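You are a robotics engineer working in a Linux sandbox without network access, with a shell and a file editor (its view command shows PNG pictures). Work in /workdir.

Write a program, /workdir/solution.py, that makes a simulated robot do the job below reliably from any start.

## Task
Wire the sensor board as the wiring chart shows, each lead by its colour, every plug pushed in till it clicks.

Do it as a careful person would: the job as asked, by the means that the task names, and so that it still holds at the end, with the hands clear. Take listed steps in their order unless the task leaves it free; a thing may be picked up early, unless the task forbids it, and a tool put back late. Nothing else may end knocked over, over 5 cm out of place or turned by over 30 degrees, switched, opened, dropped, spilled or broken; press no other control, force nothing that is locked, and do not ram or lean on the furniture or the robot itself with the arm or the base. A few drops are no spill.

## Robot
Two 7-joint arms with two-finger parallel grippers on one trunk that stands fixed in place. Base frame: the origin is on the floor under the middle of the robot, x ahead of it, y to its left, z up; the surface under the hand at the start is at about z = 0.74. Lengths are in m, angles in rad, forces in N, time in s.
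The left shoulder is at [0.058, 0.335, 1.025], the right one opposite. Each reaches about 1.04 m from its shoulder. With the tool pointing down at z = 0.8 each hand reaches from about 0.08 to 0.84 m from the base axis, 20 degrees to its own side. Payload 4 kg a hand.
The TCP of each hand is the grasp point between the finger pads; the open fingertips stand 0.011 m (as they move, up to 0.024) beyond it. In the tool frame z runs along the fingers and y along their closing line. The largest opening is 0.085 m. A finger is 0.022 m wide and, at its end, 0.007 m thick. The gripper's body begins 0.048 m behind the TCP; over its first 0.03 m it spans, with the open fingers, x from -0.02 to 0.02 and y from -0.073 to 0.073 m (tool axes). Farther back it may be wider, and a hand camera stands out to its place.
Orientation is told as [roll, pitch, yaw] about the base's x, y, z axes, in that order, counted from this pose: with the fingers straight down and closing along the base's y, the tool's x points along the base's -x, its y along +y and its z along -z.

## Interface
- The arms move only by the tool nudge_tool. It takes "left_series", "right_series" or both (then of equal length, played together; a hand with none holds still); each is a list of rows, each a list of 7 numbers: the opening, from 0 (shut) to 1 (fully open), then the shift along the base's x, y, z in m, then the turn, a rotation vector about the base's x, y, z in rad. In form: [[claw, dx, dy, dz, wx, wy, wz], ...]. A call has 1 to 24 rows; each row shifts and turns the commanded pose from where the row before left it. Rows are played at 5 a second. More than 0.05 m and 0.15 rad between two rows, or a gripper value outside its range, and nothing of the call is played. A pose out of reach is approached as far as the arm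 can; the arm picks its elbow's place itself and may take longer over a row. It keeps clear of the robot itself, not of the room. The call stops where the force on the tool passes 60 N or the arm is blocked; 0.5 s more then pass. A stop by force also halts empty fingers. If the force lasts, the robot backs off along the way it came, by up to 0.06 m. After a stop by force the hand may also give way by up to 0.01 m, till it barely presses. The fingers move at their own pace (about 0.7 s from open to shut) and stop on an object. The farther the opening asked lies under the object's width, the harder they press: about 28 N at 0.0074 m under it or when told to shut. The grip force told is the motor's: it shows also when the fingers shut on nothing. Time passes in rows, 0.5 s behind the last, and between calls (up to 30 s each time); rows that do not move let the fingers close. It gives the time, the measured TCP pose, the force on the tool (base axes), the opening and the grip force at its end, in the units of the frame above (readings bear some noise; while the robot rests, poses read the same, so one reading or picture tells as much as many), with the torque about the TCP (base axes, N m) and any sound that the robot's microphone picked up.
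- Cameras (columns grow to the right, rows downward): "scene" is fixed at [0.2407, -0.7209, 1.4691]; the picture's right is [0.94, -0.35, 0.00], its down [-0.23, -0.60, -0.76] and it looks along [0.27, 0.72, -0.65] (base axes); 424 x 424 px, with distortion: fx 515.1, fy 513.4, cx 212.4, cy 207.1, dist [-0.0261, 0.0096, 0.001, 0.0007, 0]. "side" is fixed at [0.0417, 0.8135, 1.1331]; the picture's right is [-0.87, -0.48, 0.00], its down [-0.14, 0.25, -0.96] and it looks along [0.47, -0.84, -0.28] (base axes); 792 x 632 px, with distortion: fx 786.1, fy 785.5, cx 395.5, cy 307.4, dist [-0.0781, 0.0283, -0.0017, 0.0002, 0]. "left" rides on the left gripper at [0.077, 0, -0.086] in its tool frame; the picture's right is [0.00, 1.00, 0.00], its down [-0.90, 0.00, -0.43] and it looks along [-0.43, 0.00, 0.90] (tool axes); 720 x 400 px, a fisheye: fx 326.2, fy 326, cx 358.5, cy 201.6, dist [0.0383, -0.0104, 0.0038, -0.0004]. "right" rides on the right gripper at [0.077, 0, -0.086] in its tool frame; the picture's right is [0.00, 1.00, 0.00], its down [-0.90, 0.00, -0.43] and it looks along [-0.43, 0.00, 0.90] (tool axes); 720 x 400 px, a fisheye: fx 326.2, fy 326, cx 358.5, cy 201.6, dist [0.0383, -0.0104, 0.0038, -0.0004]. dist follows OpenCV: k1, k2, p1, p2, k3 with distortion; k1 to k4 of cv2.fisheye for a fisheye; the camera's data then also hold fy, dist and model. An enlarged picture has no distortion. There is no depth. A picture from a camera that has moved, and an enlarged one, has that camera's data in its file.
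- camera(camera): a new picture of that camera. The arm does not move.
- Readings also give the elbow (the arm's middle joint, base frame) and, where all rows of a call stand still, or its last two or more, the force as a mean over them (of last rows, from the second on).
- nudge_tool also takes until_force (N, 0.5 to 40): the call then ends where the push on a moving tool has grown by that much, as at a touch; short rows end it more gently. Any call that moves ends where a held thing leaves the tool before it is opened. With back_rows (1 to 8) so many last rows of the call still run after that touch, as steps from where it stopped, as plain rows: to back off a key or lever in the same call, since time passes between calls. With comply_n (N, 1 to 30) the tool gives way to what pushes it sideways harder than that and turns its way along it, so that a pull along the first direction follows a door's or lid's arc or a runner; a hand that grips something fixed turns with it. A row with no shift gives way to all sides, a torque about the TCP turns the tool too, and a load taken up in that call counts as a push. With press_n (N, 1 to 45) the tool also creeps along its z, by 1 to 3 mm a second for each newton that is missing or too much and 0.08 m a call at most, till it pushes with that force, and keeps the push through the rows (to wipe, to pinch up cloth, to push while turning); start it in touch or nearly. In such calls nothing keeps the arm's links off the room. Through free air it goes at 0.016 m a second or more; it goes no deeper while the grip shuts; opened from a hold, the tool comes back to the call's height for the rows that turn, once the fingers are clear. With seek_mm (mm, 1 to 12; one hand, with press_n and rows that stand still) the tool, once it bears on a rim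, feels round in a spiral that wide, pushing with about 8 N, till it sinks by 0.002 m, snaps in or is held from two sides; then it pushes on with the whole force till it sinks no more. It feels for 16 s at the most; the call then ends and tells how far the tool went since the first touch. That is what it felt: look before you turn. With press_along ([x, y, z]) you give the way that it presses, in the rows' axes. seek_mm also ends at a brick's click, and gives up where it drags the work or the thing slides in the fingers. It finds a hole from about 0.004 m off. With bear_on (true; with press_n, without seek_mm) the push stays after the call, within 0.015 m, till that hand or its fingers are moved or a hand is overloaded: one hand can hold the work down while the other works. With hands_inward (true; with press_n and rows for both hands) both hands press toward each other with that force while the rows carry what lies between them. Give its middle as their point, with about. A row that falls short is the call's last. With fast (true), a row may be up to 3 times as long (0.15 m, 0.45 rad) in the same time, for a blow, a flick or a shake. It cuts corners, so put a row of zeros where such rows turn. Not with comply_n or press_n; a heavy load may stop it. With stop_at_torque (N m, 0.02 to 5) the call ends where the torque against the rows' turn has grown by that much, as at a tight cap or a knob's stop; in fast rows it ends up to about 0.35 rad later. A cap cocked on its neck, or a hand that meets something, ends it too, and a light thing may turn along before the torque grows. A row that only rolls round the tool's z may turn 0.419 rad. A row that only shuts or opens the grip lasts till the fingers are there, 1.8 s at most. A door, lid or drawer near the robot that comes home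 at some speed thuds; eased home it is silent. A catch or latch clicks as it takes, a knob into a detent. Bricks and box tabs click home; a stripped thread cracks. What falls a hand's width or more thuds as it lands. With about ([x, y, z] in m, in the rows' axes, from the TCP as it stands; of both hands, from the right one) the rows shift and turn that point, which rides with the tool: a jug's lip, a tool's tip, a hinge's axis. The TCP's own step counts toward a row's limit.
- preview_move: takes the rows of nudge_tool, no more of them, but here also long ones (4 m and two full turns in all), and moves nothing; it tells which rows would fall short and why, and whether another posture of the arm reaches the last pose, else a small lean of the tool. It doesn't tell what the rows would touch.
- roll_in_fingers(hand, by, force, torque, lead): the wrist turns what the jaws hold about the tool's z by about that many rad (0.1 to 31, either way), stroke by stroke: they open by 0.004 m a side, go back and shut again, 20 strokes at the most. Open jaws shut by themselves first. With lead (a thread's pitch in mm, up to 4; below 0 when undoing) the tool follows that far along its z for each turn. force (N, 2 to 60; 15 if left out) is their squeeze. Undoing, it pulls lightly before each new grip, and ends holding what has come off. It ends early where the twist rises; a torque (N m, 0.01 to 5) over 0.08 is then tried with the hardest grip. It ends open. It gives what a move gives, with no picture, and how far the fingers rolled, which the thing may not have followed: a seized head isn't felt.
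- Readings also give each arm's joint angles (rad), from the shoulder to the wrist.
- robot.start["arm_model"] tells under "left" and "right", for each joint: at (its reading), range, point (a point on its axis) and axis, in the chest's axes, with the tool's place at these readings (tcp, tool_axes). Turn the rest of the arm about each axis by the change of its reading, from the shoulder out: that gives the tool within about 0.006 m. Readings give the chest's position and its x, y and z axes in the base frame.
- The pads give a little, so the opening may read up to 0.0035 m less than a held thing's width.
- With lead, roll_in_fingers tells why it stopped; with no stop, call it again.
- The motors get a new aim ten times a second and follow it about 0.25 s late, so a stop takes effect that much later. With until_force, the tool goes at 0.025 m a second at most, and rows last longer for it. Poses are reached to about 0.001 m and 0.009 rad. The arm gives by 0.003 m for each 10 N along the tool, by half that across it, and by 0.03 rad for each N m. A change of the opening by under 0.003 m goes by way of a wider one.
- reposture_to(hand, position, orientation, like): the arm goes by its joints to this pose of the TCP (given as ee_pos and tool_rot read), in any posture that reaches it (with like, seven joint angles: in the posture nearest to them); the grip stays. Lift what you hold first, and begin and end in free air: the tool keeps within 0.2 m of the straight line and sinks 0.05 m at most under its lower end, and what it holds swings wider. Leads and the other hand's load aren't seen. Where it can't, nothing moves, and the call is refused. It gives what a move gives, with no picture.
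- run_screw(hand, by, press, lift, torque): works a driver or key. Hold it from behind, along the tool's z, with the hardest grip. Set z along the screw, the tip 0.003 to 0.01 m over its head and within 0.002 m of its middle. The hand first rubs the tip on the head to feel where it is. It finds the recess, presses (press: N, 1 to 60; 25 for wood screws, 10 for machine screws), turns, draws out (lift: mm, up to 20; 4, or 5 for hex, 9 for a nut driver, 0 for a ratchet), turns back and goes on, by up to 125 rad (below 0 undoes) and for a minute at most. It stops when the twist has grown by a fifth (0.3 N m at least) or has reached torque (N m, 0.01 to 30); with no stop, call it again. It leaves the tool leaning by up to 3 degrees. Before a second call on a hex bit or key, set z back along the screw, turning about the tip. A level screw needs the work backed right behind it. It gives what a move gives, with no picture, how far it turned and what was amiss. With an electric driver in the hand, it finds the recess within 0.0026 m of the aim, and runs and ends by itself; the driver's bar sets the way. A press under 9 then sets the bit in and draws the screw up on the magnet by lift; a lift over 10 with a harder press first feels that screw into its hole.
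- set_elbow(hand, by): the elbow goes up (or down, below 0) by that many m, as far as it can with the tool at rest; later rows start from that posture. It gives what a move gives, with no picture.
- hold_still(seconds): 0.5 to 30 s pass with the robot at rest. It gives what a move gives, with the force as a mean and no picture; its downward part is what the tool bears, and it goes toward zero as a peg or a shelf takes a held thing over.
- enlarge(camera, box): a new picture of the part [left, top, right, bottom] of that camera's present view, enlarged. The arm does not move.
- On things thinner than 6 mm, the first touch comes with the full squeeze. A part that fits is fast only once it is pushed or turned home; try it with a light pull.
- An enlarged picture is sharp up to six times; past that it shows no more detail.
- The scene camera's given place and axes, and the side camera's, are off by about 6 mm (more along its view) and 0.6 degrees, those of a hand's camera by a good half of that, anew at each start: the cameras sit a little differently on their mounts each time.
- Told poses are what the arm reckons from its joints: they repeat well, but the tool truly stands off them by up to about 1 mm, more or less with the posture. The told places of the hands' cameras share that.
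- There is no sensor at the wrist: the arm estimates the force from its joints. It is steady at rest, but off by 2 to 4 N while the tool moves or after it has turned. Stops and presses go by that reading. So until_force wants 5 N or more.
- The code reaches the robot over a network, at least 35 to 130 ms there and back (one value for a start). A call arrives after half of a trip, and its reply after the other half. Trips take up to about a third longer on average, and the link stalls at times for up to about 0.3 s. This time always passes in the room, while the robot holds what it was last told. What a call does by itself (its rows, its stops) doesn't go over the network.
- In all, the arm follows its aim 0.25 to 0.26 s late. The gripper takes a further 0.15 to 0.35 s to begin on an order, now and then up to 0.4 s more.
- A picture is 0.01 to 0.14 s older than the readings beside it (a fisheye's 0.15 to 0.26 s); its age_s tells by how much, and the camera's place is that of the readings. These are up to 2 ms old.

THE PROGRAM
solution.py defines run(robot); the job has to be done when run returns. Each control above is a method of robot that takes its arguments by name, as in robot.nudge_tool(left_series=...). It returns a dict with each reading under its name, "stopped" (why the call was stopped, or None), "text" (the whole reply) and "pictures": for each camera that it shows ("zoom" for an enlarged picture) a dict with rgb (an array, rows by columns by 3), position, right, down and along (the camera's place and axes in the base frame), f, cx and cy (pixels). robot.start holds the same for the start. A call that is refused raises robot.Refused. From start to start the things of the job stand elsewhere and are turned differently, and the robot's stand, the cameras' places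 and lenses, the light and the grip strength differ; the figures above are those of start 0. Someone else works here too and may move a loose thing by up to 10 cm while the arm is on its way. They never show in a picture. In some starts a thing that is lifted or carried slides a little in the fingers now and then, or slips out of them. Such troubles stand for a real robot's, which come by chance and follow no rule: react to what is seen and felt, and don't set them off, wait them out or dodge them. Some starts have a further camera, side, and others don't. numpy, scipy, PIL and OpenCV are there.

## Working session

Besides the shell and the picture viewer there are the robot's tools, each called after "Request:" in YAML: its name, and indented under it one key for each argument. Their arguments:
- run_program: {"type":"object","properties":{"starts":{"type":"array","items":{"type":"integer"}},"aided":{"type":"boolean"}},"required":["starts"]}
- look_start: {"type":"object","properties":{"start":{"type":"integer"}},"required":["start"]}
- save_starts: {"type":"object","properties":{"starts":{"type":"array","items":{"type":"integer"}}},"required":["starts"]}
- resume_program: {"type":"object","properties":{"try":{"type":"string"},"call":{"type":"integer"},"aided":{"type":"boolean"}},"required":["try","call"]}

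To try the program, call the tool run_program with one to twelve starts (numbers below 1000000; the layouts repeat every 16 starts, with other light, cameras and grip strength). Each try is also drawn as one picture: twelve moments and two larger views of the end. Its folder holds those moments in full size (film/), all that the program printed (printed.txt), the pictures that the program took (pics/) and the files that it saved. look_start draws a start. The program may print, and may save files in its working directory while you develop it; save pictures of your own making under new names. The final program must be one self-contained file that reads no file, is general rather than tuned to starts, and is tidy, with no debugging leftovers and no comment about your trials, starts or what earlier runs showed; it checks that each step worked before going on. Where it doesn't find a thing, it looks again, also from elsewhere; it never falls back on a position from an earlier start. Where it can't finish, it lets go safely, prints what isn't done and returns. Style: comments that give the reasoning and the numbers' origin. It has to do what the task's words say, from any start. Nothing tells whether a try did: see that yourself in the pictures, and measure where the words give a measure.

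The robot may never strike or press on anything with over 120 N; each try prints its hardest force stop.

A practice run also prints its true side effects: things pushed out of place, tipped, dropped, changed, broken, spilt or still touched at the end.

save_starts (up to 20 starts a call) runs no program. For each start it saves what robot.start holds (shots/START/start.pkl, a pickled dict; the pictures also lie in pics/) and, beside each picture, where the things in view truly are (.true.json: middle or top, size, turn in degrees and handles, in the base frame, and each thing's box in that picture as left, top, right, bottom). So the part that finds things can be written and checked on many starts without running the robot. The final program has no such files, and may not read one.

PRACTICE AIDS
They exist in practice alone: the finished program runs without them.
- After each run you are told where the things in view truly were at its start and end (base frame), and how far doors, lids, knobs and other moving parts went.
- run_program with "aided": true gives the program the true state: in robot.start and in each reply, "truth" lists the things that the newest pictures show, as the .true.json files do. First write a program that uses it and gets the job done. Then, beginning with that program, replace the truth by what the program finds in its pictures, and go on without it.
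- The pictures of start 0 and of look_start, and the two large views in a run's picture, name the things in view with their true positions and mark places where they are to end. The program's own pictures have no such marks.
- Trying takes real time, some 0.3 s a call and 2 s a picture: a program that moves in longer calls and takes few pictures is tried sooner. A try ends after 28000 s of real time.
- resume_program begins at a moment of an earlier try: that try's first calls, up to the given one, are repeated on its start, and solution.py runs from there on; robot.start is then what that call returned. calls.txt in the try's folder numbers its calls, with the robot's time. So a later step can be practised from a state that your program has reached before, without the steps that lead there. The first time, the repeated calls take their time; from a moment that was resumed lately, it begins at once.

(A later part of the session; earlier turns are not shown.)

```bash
        line = pixels[:, None] + steps[:, None] * normals[:, None]
        gap = max(1.5, 0.2 * reach * per_metre) * normals[:, None]
        drop = sample_pixels(tint, line - gap) - sample_pixels(tint, line + gap)
        # Near the strongest drop the response is flat, so take its middle.
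        near = np.abs(steps - steps[drop.argmax(1)][:, None]) <= np.linalg.norm(gap[0])
        weight = np.clip(drop - 0.6 * drop.max(1, keepdims=True), 1e-9, None) * near
        edge = (weight @ steps) / weight.sum(1)
        sure = np.clip(drop.max(1) / 0.2 - 0.25, 0, 1)

        def misses(x):
            return (np.sum((seen(x, local) - pixels) * normals, 1) - edge) / per_metre

        # Neighbouring points err together, so each counts as if 0.5 mm in doubt.
        x = least_squares(lambda x: np.r_[sure * misses(x) / 0.0005, x / slack], x, x_scale=slack,
                          loss="soft_l1", f_scale=0.6, max_nfev=20).x
        score = np.mean((sure > 0.5) & (np.abs(misses(x)) < 0.0005))
    return Plug(*pose(x), score)


def fit_held_plug(view, hue, guess):
    """As fit_plug, for a plug between the pads. They fix it sideways, but it may
    have slid along itself or tipped, so the best overlap is searched first."""
    inside = grid(np.linspace(0.024, 0.042, 7), (-0.005, 0, 0.005), (0.005,))
    inside = np.vstack([inside, grid(np.linspace(0.047, 0.054, 4), (-0.002, 0.002), (0.0,))])
    outside = np.vstack([grid((0.013, 0.016, 0.019), (-0.003, 0, 0.003), (0.007,)),
                         grid((0.053, 0.056, 0.059), (-0.0056, 0.0056), (0.0,))])
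    mask, axes = view.mask(hue), frame(guess.axis)
    best, best_score = guess, -np.inf
    for slide, pitch in grid(np.arange(-0.02, 0.0201, 0.001), np.arange(-0.6, 0.61, 0.1)):
        axis = heading(0.0, pitch) @ axes
        tip = body_of(guess) + (slide + 0.033) * axis
        filled, spilled = (view.sample(mask, tip + (p * [-1, 1, 1]) @ frame(axis)).mean() for p in (inside, outside))
        score = filled - 0.7 * spilled - 0.1 * abs(pitch) - 2 * abs(slide)
        if score > best_score:
            best, best_score = Plug(tip, axis, 0.0), score
    return fit_plug(view, hue, best, np.array([0.004, 0.0005, 0.002, 0.02, 0.15]), 0.0025)

E
cat > dev/build.sh <<'E'
#!/bin/bash
# build.sh [dev]: concatenates src into solution.py; with "dev" appends the trace hook
cd /workdir
cat src/[a-z]_*.py > tmp/sol.py
cp tmp/sol.py solution.py
if [ "$1" = dev ]; then cat dev/hook.py >> solution.py; fi
python3 -m py_compile solution.py
E
chmod +x dev/build.sh; dev/build.sh
cat > tmp/t.py <<'E'
import sys,os,time; sys.path.insert(0,'dev'); sys.path.insert(0,'tmp')
import lib, json
from sol import *
HUE=dict(yellow=46.4,blue=222,orange=21.6,green=132,purple=268.5)
tot=miss=false=0; errs=[]; sc=[]
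for i in sorted(map(int,os.listdir('shots'))):
  s=lib.start(i)
  for h in HANDS:
    p=s['pictures'][h]; g=table_grey(p); R=lib.rpy(s[h+'_tool_rot']); t=time.time()
    off,q=camera_offset(View(p,g),np.array(s[h+'_ee_pos']),R,s[h+'_opening']); t1=time.time()-t
    v=View(p,g,R@off); b=find_block(v)
    T=[t for t in json.load(open(f'shots/{i}/pics/000_{h}.true.json'))['things'] if 'plug' in t['name']]
    xm=max(t['centre'][0] for t in T)+0.05
    area=sheet(np.array([0.2,-0.6,LYING_Z]),[1,0,0],[0,1,0],xm-0.2,1.2,0.001)
    if i<3: print(i,h,off.round(4),round(q,2),b,t1)
    if q<0.65: print('lowq',i,h,q)
    for c,hue in HUE.items():
        F=find_plugs(v,hue,area)
        for t_ in T:
            if not t_['name'].startswith(c): continue
            u=v.project(t_['centre'])
            if not(110<u[0]<610 and 20<u[1]<220): continue
            tot+=1
            d=[np.linalg.norm((f.tip-0.0275*f.axis-t_['centre'])[:2]) for f in F]
            if not d or min(d)>0.012: miss+=1; print('miss',i,h,c,u.round(),[(round(f.score,2),round(x,3)) for f,x in zip(F,d)]); continue
            f=F[np.argmin(d)]; errs.append((min(d),abs((np.degrees(yaw_of(f.axis))-t_['yaw']+90+90)%180-90))); sc.append(f.score)
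        for f in F:
            if min([np.linalg.norm((f.tip-0.0275*f.axis-t_['centre'])[:2]) for t_ in T if t_['name'].startswith(c)]+[1])>0.012: false+=1; print('false',i,h,c,f.tip.round(3),round(f.score,2),v.project(f.tip).round())
print(tot,miss,false,np.percentile(errs,[50,95,100],axis=0),np.percentile(sc,[0,5,50]))
E
time python3 tmp/t.py
```

```text
0 left [ 0.0039 -0.0034 -0.0044] 0.81 [0.582 0.    0.81 ] 0.2621901035308838
0 right [ 0.0013  0.0005 -0.0055] 0.86 [0.576 0.    0.81 ] 0.178910493850708
1 left [-0.0013 -0.0016 -0.002 ] 0.84 [ 0.729 -0.123  0.81 ] 0.17226791381835938
false 1 left orange [ 0.668 -0.204  0.747] 0.89 [117. 230.]
false 1 left purple [ 0.486 -0.274  0.747] 0.86 [ 60. 128.]
1 right [0.0034 0.0022 0.0034] 0.87 [ 0.723 -0.126  0.81 ] 0.1905806064605713
false 1 right blue [0.733 0.073 0.747] 0.64 [512. 299.]
false 1 right green [0.35  0.301 0.747] 0.7 [659. 110.]
false 1 right green [0.306 0.257 0.747] 0.65 [648.  81.]
false 1 right green [0.334 0.239 0.747] 0.63 [639.  96.]
false 1 right green [0.349 0.139 0.747] 0.63 [595.  97.]
2 left [-0.0019 -0.0005  0.0078] 0.88 [0.72  0.066 0.81 ] 0.2070460319519043
false 2 left green [0.336 0.489 0.747] 0.67 [548.  71.]
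false 2 left green [0.318 0.471 0.747] 0.65 [538.  57.]
2 right [-0.0011  0.0008  0.0003] 0.78 [ 0.723 -0.039  0.81 ] 0.17429375648498535
false 2 right yellow [0.494 0.181 0.747] 0.69 [556. 155.]
false 2 right green [0.32  0.443 0.747] 0.65 [672.  77.]
miss 3 left yellow [234. 113.] [(np.float64(0.64), np.float64(0.237))]
miss 3 left yellow [247. 140.] [(np.float64(0.64), np.float64(0.213))]
false 3 left yellow [ 0.595 -0.078  0.747] 0.64 [194. 229.]
miss 3 left green [356.  38.] [(np.float64(0.74), np.float64(0.038))]
false 3 right yellow [0.317 0.18  0.747] 0.73 [601.  43.]
false 3 right yellow [0.395 0.309 0.747] 0.68 [654. 112.]
false 3 right yellow [ 0.593 -0.094  0.747] 0.66 [389. 234.]
miss 3 right green [608.  44.] [(np.float64(0.78), np.float64(0.041))]
miss 5 left green [314. 111.] [(np.float64(0.78), np.float64(0.043))]
false 5 right yellow [0.425 0.122 0.747] 0.72 [596.  73.]
false 5 right yellow [0.429 0.121 0.747] 0.65 [595.  76.]
false 5 right blue [0.515 0.404 0.747] 0.7 [698. 154.]
false 6 left orange [ 0.606 -0.211  0.747] 0.7 [ 97. 200.]
false 6 left orange [ 0.607 -0.206  0.747] 0.7 [ 99. 201.]
false 6 left orange [ 0.609 -0.231  0.747] 0.65 [ 90. 202.]
false 6 left orange [ 0.606 -0.343  0.747] 0.64 [ 52. 200.]
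false 6 right orange [ 0.603 -0.208  0.747] 0.72 [301. 238.]
false 6 right orange [ 0.603 -0.346  0.747] 0.71 [209. 236.]
false 6 right orange [ 0.6   -0.197  0.747] 0.69 [308. 236.]
false 6 right orange [ 0.608 -0.242  0.747] 0.68 [277. 241.]
false 6 right orange [ 0.594 -0.172  0.747] 0.66 [326. 232.]
false 6 right green [0.222 0.378 0.747] 0.7 [689.  11.]
false 7 left orange [ 0.445 -0.173  0.747] 0.67 [28. 93.]
false 7 left orange [ 0.487 -0.156  0.747] 0.65 [ 39. 117.]
miss 8 left yellow [243. 135.] [(np.float64(0.63), np.float64(0.236))]
miss 8 left yellow [237. 171.] [(np.float64(0.63), np.float64(0.189))]
false 8 left yellow [ 0.715 -0.031  0.747] 0.63 [206. 267.]
false 8 left blue [0.723 0.373 0.747] 0.82 [475. 273.]
false 8 left blue [0.693 0.301 0.747] 0.69 [430. 258.]
false 8 left blue [0.603 0.184 0.747] 0.67 [345. 199.]
false 8 left orange [ 0.707 -0.396  0.747] 0.63 [ 51. 249.]
false 8 left orange [ 0.68  -0.157  0.747] 0.62 [134. 244.]
false 8 left purple [ 0.348 -0.384  0.747] 0.68 [ 4. 61.]
miss 8 right yellow [506. 174.] [(np.float64(0.65), np.float64(0.292))]
miss 8 right yellow [493. 200.] [(np.float64(0.65), np.float64(0.252))]
false 8 right yellow [ 0.691 -0.148  0.747] 0.65 [374. 266.]
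false 8 right blue [0.573 0.245 0.747] 0.64 [586. 204.]
false 8 right orange [ 0.712 -0.416  0.747] 0.66 [230. 272.]
false 8 right orange [ 0.691 -0.403  0.747] 0.65 [234. 263.]
false 8 right purple [ 0.343 -0.389  0.747] 0.68 [210.  62.]
false 8 right purple [ 0.323 -0.463  0.747] 0.66 [166.  55.]
false 11 left blue [0.604 0.14  0.747] 0.63 [330. 224.]
false 11 left blue [0.609 0.186 0.747] 0.63 [359. 226.]
false 11 right blue [0.608 0.137 0.747] 0.65 [535. 221.]
false 12 left yellow [0.389 0.183 0.747] 0.66 [395.  73.]
false 12 left yellow [0.371 0.303 0.747] 0.64 [488.  64.]
false 12 left blue [0.433 0.127 0.747] 0.69 [350. 107.]
false 12 left blue [0.429 0.111 0.747] 0.64 [337. 104.]
false 12 left orange [ 0.569 -0.436  0.747] 0.72 [ 58. 204.]
false 12 left orange [ 0.578 -0.423  0.747] 0.7 [ 64. 208.]
false 12 left orange [ 0.554 -0.297  0.747] 0.66 [104. 197.]
false 12 left orange [ 0.554 -0.302  0.747] 0.64 [101. 196.]
false 12 right yellow [0.368 0.297 0.747] 0.65 [633.  99.]
false 12 right yellow [0.387 0.177 0.747] 0.64 [582. 101.]
false 12 right blue [0.429 0.131 0.747] 0.66 [555. 124.]
false 12 right orange [ 0.579 -0.398  0.747] 0.72 [226. 209.]
false 12 right orange [ 0.571 -0.439  0.747] 0.71 [203. 205.]
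false 12 right orange [ 0.557 -0.225  0.747] 0.67 [329. 197.]
false 12 right orange [ 0.556 -0.239  0.747] 0.66 [320. 196.]
false 12 right orange [ 0.556 -0.305  0.747] 0.63 [278. 197.]
false 13 left blue [0.654 0.118 0.747] 0.66 [338. 260.]
false 13 left blue [0.654 0.256 0.747] 0.66 [427. 259.]
false 13 left blue [0.655 0.129 0.747] 0.64 [346. 260.]
false 13 right blue [0.652 0.269 0.747] 0.63 [640. 226.]
miss 14 left yellow [193.  93.] [(np.float64(0.64), np.float64(0.244))]
miss 14 left yellow [199. 124.] [(np.float64(0.64), np.float64(0.208))]
false 14 left yellow [ 0.598 -0.128  0.747] 0.64 [176. 233.]
false 14 left blue [0.593 0.307 0.747] 0.68 [462. 232.]
false 14 left blue [0.651 0.355 0.747] 0.67 [485. 263.]
false 14 left orange [ 0.617 -0.436  0.747] 0.7 [ 57. 235.]
false 14 left orange [ 0.595 -0.23   0.747] 0.62 [126. 229.]
false 14 left purple [ 0.244 -0.418  0.747] 0.77 [15. 40.]
false 14 left purple [ 0.202 -0.371  0.747] 0.71 [28.  8.]
false 14 left purple [ 0.243 -0.354  0.747] 0.65 [35. 29.]
false 14 left purple [ 0.232 -0.366  0.747] 0.65 [31. 25.]
miss 14 right yellow [445.  90.] [(np.float64(0.68), np.float64(0.247))]
miss 14 right yellow [446. 123.] [(np.float64(0.68), np.float64(0.211))]
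false 14 right yellow [ 0.589 -0.15   0.747] 0.68 [367. 231.]
false 14 right blue [0.591 0.302 0.747] 0.63 [619. 226.]
false 14 right orange [ 0.615 -0.453  0.747] 0.79 [178. 242.]
false 14 right orange [ 0.615 -0.459  0.747] 0.72 [176. 242.]
false 14 right orange [ 0.592 -0.23   0.747] 0.7 [311. 233.]
false 14 right orange [ 0.598 -0.308  0.747] 0.68 [260. 236.]
miss 15 left yellow [225. 141.] [(np.float64(0.72), np.float64(0.256)), (np.float64(0.67), np.float64(0.242)), (np.float64(0.67), np.float64(0.23))]
miss 15 left yellow [224. 171.] [(np.float64(0.72), np.float64(0.219)), (np.float64(0.67), np.float64(0.204)), (np.float64(0.67), np.float64(0.19))]
false 15 left yellow [ 0.645 -0.177  0.747] 0.72 [169. 255.]
false 15 left yellow [ 0.642 -0.155  0.747] 0.67 [180. 254.]
false 15 left yellow [ 0.642 -0.133  0.747] 0.67 [192. 255.]
false 15 left blue [0.678 0.317 0.747] 0.82 [474. 276.]
false 15 left blue [0.642 0.257 0.747] 0.66 [440. 259.]
false 15 left orange [ 0.651 -0.393  0.747] 0.69 [ 83. 251.]
false 15 left orange [ 0.638 -0.291  0.747] 0.64 [117. 248.]
miss 15 right yellow [460. 141.] [(np.float64(0.68), np.float64(0.261)), (np.float64(0.68), np.float64(0.233)), (np.float64(0.64), np.float64(0.241))]
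miss 15 right yellow [452. 167.] [(np.float64(0.68), np.float64(0.224)), (np.float64(0.68), np.float64(0.193)), (np.float64(0.64), np.float64(0.202))]
false 15 right yellow [ 0.642 -0.189  0.747] 0.68 [358. 247.]
false 15 right yellow [ 0.645 -0.133  0.747] 0.68 [392. 248.]
false 15 right yellow [ 0.646 -0.148  0.747] 0.64 [383. 249.]
false 17 left green [0.344 0.154 0.747] 0.7 [404.  31.]
false 17 left green [0.357 0.132 0.747] 0.68 [385.  41.]
false 17 left green [0.358 0.181 0.747] 0.66 [426.  43.]
false 18 left green [0.338 0.488 0.747] 0.71 [544.  18.]
false 18 left green [0.341 0.391 0.747] 0.66 [477.  10.]
false 18 left green [0.353 0.432 0.747] 0.64 [506.  23.]
false 18 right yellow [0.495 0.179 0.747] 0.66 [576. 169.]
false 18 right green [0.348 0.438 0.747] 0.66 [690. 100.]
miss 19 left yellow [162.  59.] []
miss 19 left yellow [174.  87.] []
miss 19 right yellow [542.  62.] [(np.float64(0.71), np.float64(0.241))]
miss 19 right yellow [548.  92.] [(np.float64(0.71), np.float64(0.217))]
false 19 right yellow [ 0.591 -0.093  0.747] 0.71 [447. 189.]
false 20 right yellow [0.629 0.186 0.747] 0.76 [490. 260.]
miss 21 left green [273.  58.] [(np.float64(0.76), np.float64(0.044))]
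false 21 right yellow [0.422 0.12  0.747] 0.63 [613.  81.]
false 21 right orange [ 0.701 -0.386  0.747] 0.67 [232. 269.]
false 21 right purple [ 0.341 -0.429  0.747] 0.71 [161.   2.]
false 22 left orange [ 0.601 -0.202  0.747] 0.69 [ 91. 211.]
false 22 right orange [ 0.605 -0.211  0.747] 0.65 [311. 221.]
false 22 right green [0.218 0.385 0.747] 0.76 [667.  14.]
false 22 right green [0.232 0.285 0.747] 0.65 [629.   6.]
false 23 left orange [ 0.489 -0.166  0.747] 0.65 [ 68. 131.]
false 23 right green [0.225 0.497 0.747] 0.65 [699.  19.]
false 24 left yellow [ 0.7   -0.004  0.747] 0.73 [196. 265.]
false 24 left yellow [ 0.7   -0.142  0.747] 0.72 [129. 259.]
false 24 left yellow [ 0.701 -0.149  0.747] 0.67 [126. 259.]
false 24 left yellow [ 0.7   -0.119  0.747] 0.66 [139. 260.]
false 24 left yellow [ 0.7   -0.088  0.747] 0.65 [154. 261.]
false 24 left yellow [ 0.702 -0.077  0.747] 0.64 [159. 263.]
false 24 left blue [0.575 0.244 0.747] 0.63 [351. 192.]
false 24 left orange [ 0.703 -0.23   0.747] 0.78 [ 96. 257.]
false 24 left orange [ 0.702 -0.233  0.747] 0.77 [ 94. 257.]
false 24 left orange [ 0.708 -0.391  0.747] 0.73 [ 47. 253.]
false 24 left orange [ 0.704 -0.248  0.747] 0.69 [ 90. 257.]
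false 24 left orange [ 0.703 -0.32   0.747] 0.66 [ 66. 254.]
false 24 left green [0.448 0.167 0.747] 0.64 [284.  93.]
false 24 left purple [ 0.35  -0.375  0.747] 0.65 [-0. 79.]
false 24 right yellow [0.733 0.013 0.747] 0.82 [474. 297.]
false 24 right yellow [ 0.698 -0.138  0.747] 0.68 [393. 286.]
false 24 right yellow [ 0.698 -0.077  0.747] 0.67 [428. 285.]
false 24 right blue [0.546 0.261 0.747] 0.73 [614. 204.]
false 24 right blue [0.611 0.181 0.747] 0.66 [571. 237.]
false 24 right orange [ 0.704 -0.218  0.747] 0.81 [346. 289.]
false 24 right orange [ 0.704 -0.24   0.747] 0.77 [333. 289.]
false 24 right orange [ 0.702 -0.187  0.747] 0.77 [364. 288.]
false 24 right orange [ 0.696 -0.389  0.747] 0.76 [248. 282.]
false 24 right orange [ 0.697 -0.218  0.747] 0.73 [346. 285.]
false 24 right orange [ 0.701 -0.258  0.747] 0.63 [322. 287.]
false 24 right purple [ 0.309 -0.446  0.747] 0.73 [176.  49.]
false 24 right purple [ 0.344 -0.396  0.747] 0.71 [210.  70.]
false 24 right purple [ 0.327 -0.464  0.747] 0.68 [166.  63.]
false 24 right purple [ 0.306 -0.416  0.747] 0.66 [194.  44.]
false 26 right green [0.302 0.508 0.747] 0.66 [697.  65.]
false 26 right green [0.3   0.41  0.747] 0.63 [666.  52.]
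false 27 left blue [0.606 0.21  0.747] 0.69 [385. 197.]
false 27 left blue [0.604 0.212 0.747] 0.65 [387. 195.]
false 27 left orange [ 0.418 -0.393  0.747] 0.62 [ 9. 94.]
false 27 right blue [0.603 0.14  0.747] 0.7 [544. 230.]
false 28 left yellow [0.373 0.302 0.747] 0.65 [471.  68.]
false 28 left yellow [0.391 0.182 0.747] 0.64 [388.  76.]
false 28 left blue [0.436 0.128 0.747] 0.67 [351. 106.]
false 28 left orange [ 0.572 -0.422  0.747] 0.65 [ 82. 194.]
false 28 left orange [ 0.583 -0.416  0.747] 0.63 [ 85. 199.]
false 28 right yellow [0.37  0.295 0.747] 0.65 [648. 112.]
false 28 right yellow [0.389 0.175 0.747] 0.65 [599. 115.]
false 28 right orange [ 0.568 -0.44   0.747] 0.74 [219. 215.]
false 28 right orange [ 0.558 -0.207  0.747] 0.73 [362. 210.]
false 28 right orange [ 0.578 -0.409  0.747] 0.72 [237. 220.]
false 28 right orange [ 0.554 -0.222  0.747] 0.67 [352. 207.]
false 28 right orange [ 0.556 -0.237  0.747] 0.67 [342. 208.]
miss 30 left yellow [189. 102.] [(np.float64(0.63), np.float64(0.279))]
miss 30 left yellow [195. 131.] [(np.float64(0.63), np.float64(0.246))]
false 30 left yellow [ 0.635 -0.217  0.747] 0.63 [140. 248.]
false 30 left blue [0.591 0.302 0.747] 0.65 [439. 230.]
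false 30 left orange [ 0.603 -0.307  0.747] 0.65 [100. 231.]
false 30 left orange [ 0.621 -0.458  0.747] 0.63 [ 57. 235.]
false 30 left purple [ 0.217 -0.421  0.747] 0.71 [19. 36.]
false 30 left purple [ 0.258 -0.431  0.747] 0.69 [19. 59.]
false 30 left purple [ 0.228 -0.38   0.747] 0.69 [32. 36.]
miss 30 right yellow [530.  58.] [(np.float64(0.64), np.float64(0.258))]
miss 30 right yellow [530.  93.] [(np.float64(0.64), np.float64(0.218))]
false 30 right yellow [ 0.666 -0.086  0.747] 0.64 [478. 255.]
miss 30 right blue [577. 175.] []
miss 30 right blue [565. 201.] []
false 30 right orange [ 0.619 -0.446  0.747] 0.74 [225. 227.]
false 30 right orange [ 0.608 -0.377  0.747] 0.72 [270. 220.]
false 30 right orange [ 0.606 -0.397  0.747] 0.7 [256. 219.]
false 30 right orange [ 0.606 -0.361  0.747] 0.68 [281. 219.]
false 30 right orange [ 0.606 -0.331  0.747] 0.65 [304. 219.]
false 30 right orange [ 0.598 -0.234  0.747] 0.65 [378. 214.]
miss 31 left yellow [249. 128.] [(np.float64(0.67), np.float64(0.23))]
miss 31 left yellow [247. 158.] [(np.float64(0.67), np.float64(0.189))]
false 31 left yellow [ 0.641 -0.13   0.747] 0.67 [212. 243.]
false 31 left blue [0.678 0.308 0.747] 0.82 [482. 262.]
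false 31 left blue [0.643 0.256 0.747] 0.64 [455. 245.]
miss 31 right yellow [486. 156.] [(np.float64(0.65), np.float64(0.225)), (np.float64(0.64), np.float64(0.23))]
miss 31 right yellow [477. 182.] [(np.float64(0.65), np.float64(0.184)), (np.float64(0.64), np.float64(0.19))]
false 31 right yellow [ 0.645 -0.115  0.747] 0.65 [427. 259.]
false 31 right yellow [ 0.644 -0.127  0.747] 0.64 [420. 259.]
false 31 right blue [0.713 0.102 0.747] 0.67 [529. 283.]
false 31 right orange [ 0.641 -0.174  0.747] 0.62 [393. 258.]
false 33 left green [0.323 0.219 0.747] 0.74 [444.  24.]
false 33 left green [0.312 0.288 0.747] 0.72 [492.  21.]
false 33 left green [0.332 0.261 0.747] 0.71 [473.  33.]
false 33 left green [0.355 0.137 0.747] 0.71 [383.  43.]
false 33 left green [0.352 0.308 0.747] 0.65 [503.  50.]
false 33 right green [0.31  0.256 0.747] 0.73 [703.  65.]
false 33 right green [0.356 0.133 0.747] 0.73 [657.  78.]
false 33 right green [0.36  0.304 0.747] 0.69 [712.  99.]
miss 47 left yellow [197.  80.] [(np.float64(0.65), np.float64(0.229))]
miss 47 left yellow [195. 114.] [(np.float64(0.65), np.float64(0.188))]
false 47 left yellow [ 0.646 -0.121  0.747] 0.65 [169. 217.]
false 47 left blue [0.644 0.254 0.747] 0.65 [434. 217.]
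false 47 left orange [ 0.656 -0.393  0.747] 0.64 [ 55. 219.]
miss 47 right yellow [508. 102.] [(np.float64(0.67), np.float64(0.261)), (np.float64(0.65), np.float64(0.232)), (np.float64(0.65), np.float64(0.224))]
miss 47 right yellow [499. 133.] [(np.float64(0.67), np.float64(0.224)), (np.float64(0.65), np.float64(0.192)), (np.float64(0.65), np.float64(0.183))]
false 47 right yellow [ 0.642 -0.191  0.747] 0.67 [388. 226.]
false 47 right yellow [ 0.644 -0.131  0.747] 0.65 [430. 227.]
false 47 right yellow [ 0.64  -0.137  0.747] 0.65 [426. 225.]
false 47 right blue [0.711 0.116 0.747] 0.71 [561. 258.]
false 47 right blue [0.692 0.097 0.747] 0.63 [555. 249.]
false 47 right orange [ 0.651 -0.357  0.747] 0.66 [274. 231.]
false 47 right orange [ 0.641 -0.136  0.747] 0.66 [427. 226.]
miss 63 left yellow [228. 136.] [(np.float64(0.67), np.float64(0.228)), (np.float64(0.64), np.float64(0.233)), (np.float64(0.62), np.float64(0.24))]
miss 63 left yellow [227. 166.] [(np.float64(0.67), np.float64(0.187)), (np.float64(0.64), np.float64(0.192)), (np.float64(0.62), np.float64(0.201))]
false 63 left yellow [ 0.645 -0.12   0.747] 0.67 [201. 252.]
false 63 left yellow [ 0.649 -0.128  0.747] 0.64 [197. 254.]
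false 63 left yellow [ 0.65  -0.141  0.747] 0.62 [190. 254.]
false 63 left blue [0.672 0.328 0.747] 0.75 [482. 268.]
false 63 left orange [ 0.658 -0.409  0.747] 0.63 [ 80. 250.]
miss 63 right yellow [544. 129.] [(np.float64(0.83), np.float64(0.231)), (np.float64(0.78), np.float64(0.218)), (np.float64(0.65), np.float64(0.262)), (np.float64(0.64), np.float64(0.23))]
miss 63 right yellow [534. 160.] [(np.float64(0.83), np.float64(0.189)), (np.float64(0.78), np.float64(0.175)), (np.float64(0.65), np.float64(0.224)), (np.float64(0.64), np.float64(0.189))]
false 63 right yellow [ 0.679 -0.102  0.747] 0.83 [476. 272.]
false 63 right yellow [ 0.676 -0.109  0.747] 0.78 [472. 271.]
false 63 right yellow [ 0.643 -0.19   0.747] 0.65 [421. 254.]
false 63 right yellow [ 0.653 -0.118  0.747] 0.64 [469. 258.]
false 63 right blue [0.712 0.117 0.747] 0.69 [584. 278.]
566 40 206 [[2.79304450e-03 2.00000000e+00]
 [6.25538605e-03 1.40000000e+01]
 [1.01953405e-02 8.50000000e+01]] [0.66514182 0.85857003 0.95981994]
real	1m34.320s
user	1m31.499s
sys	0m2.992s
```

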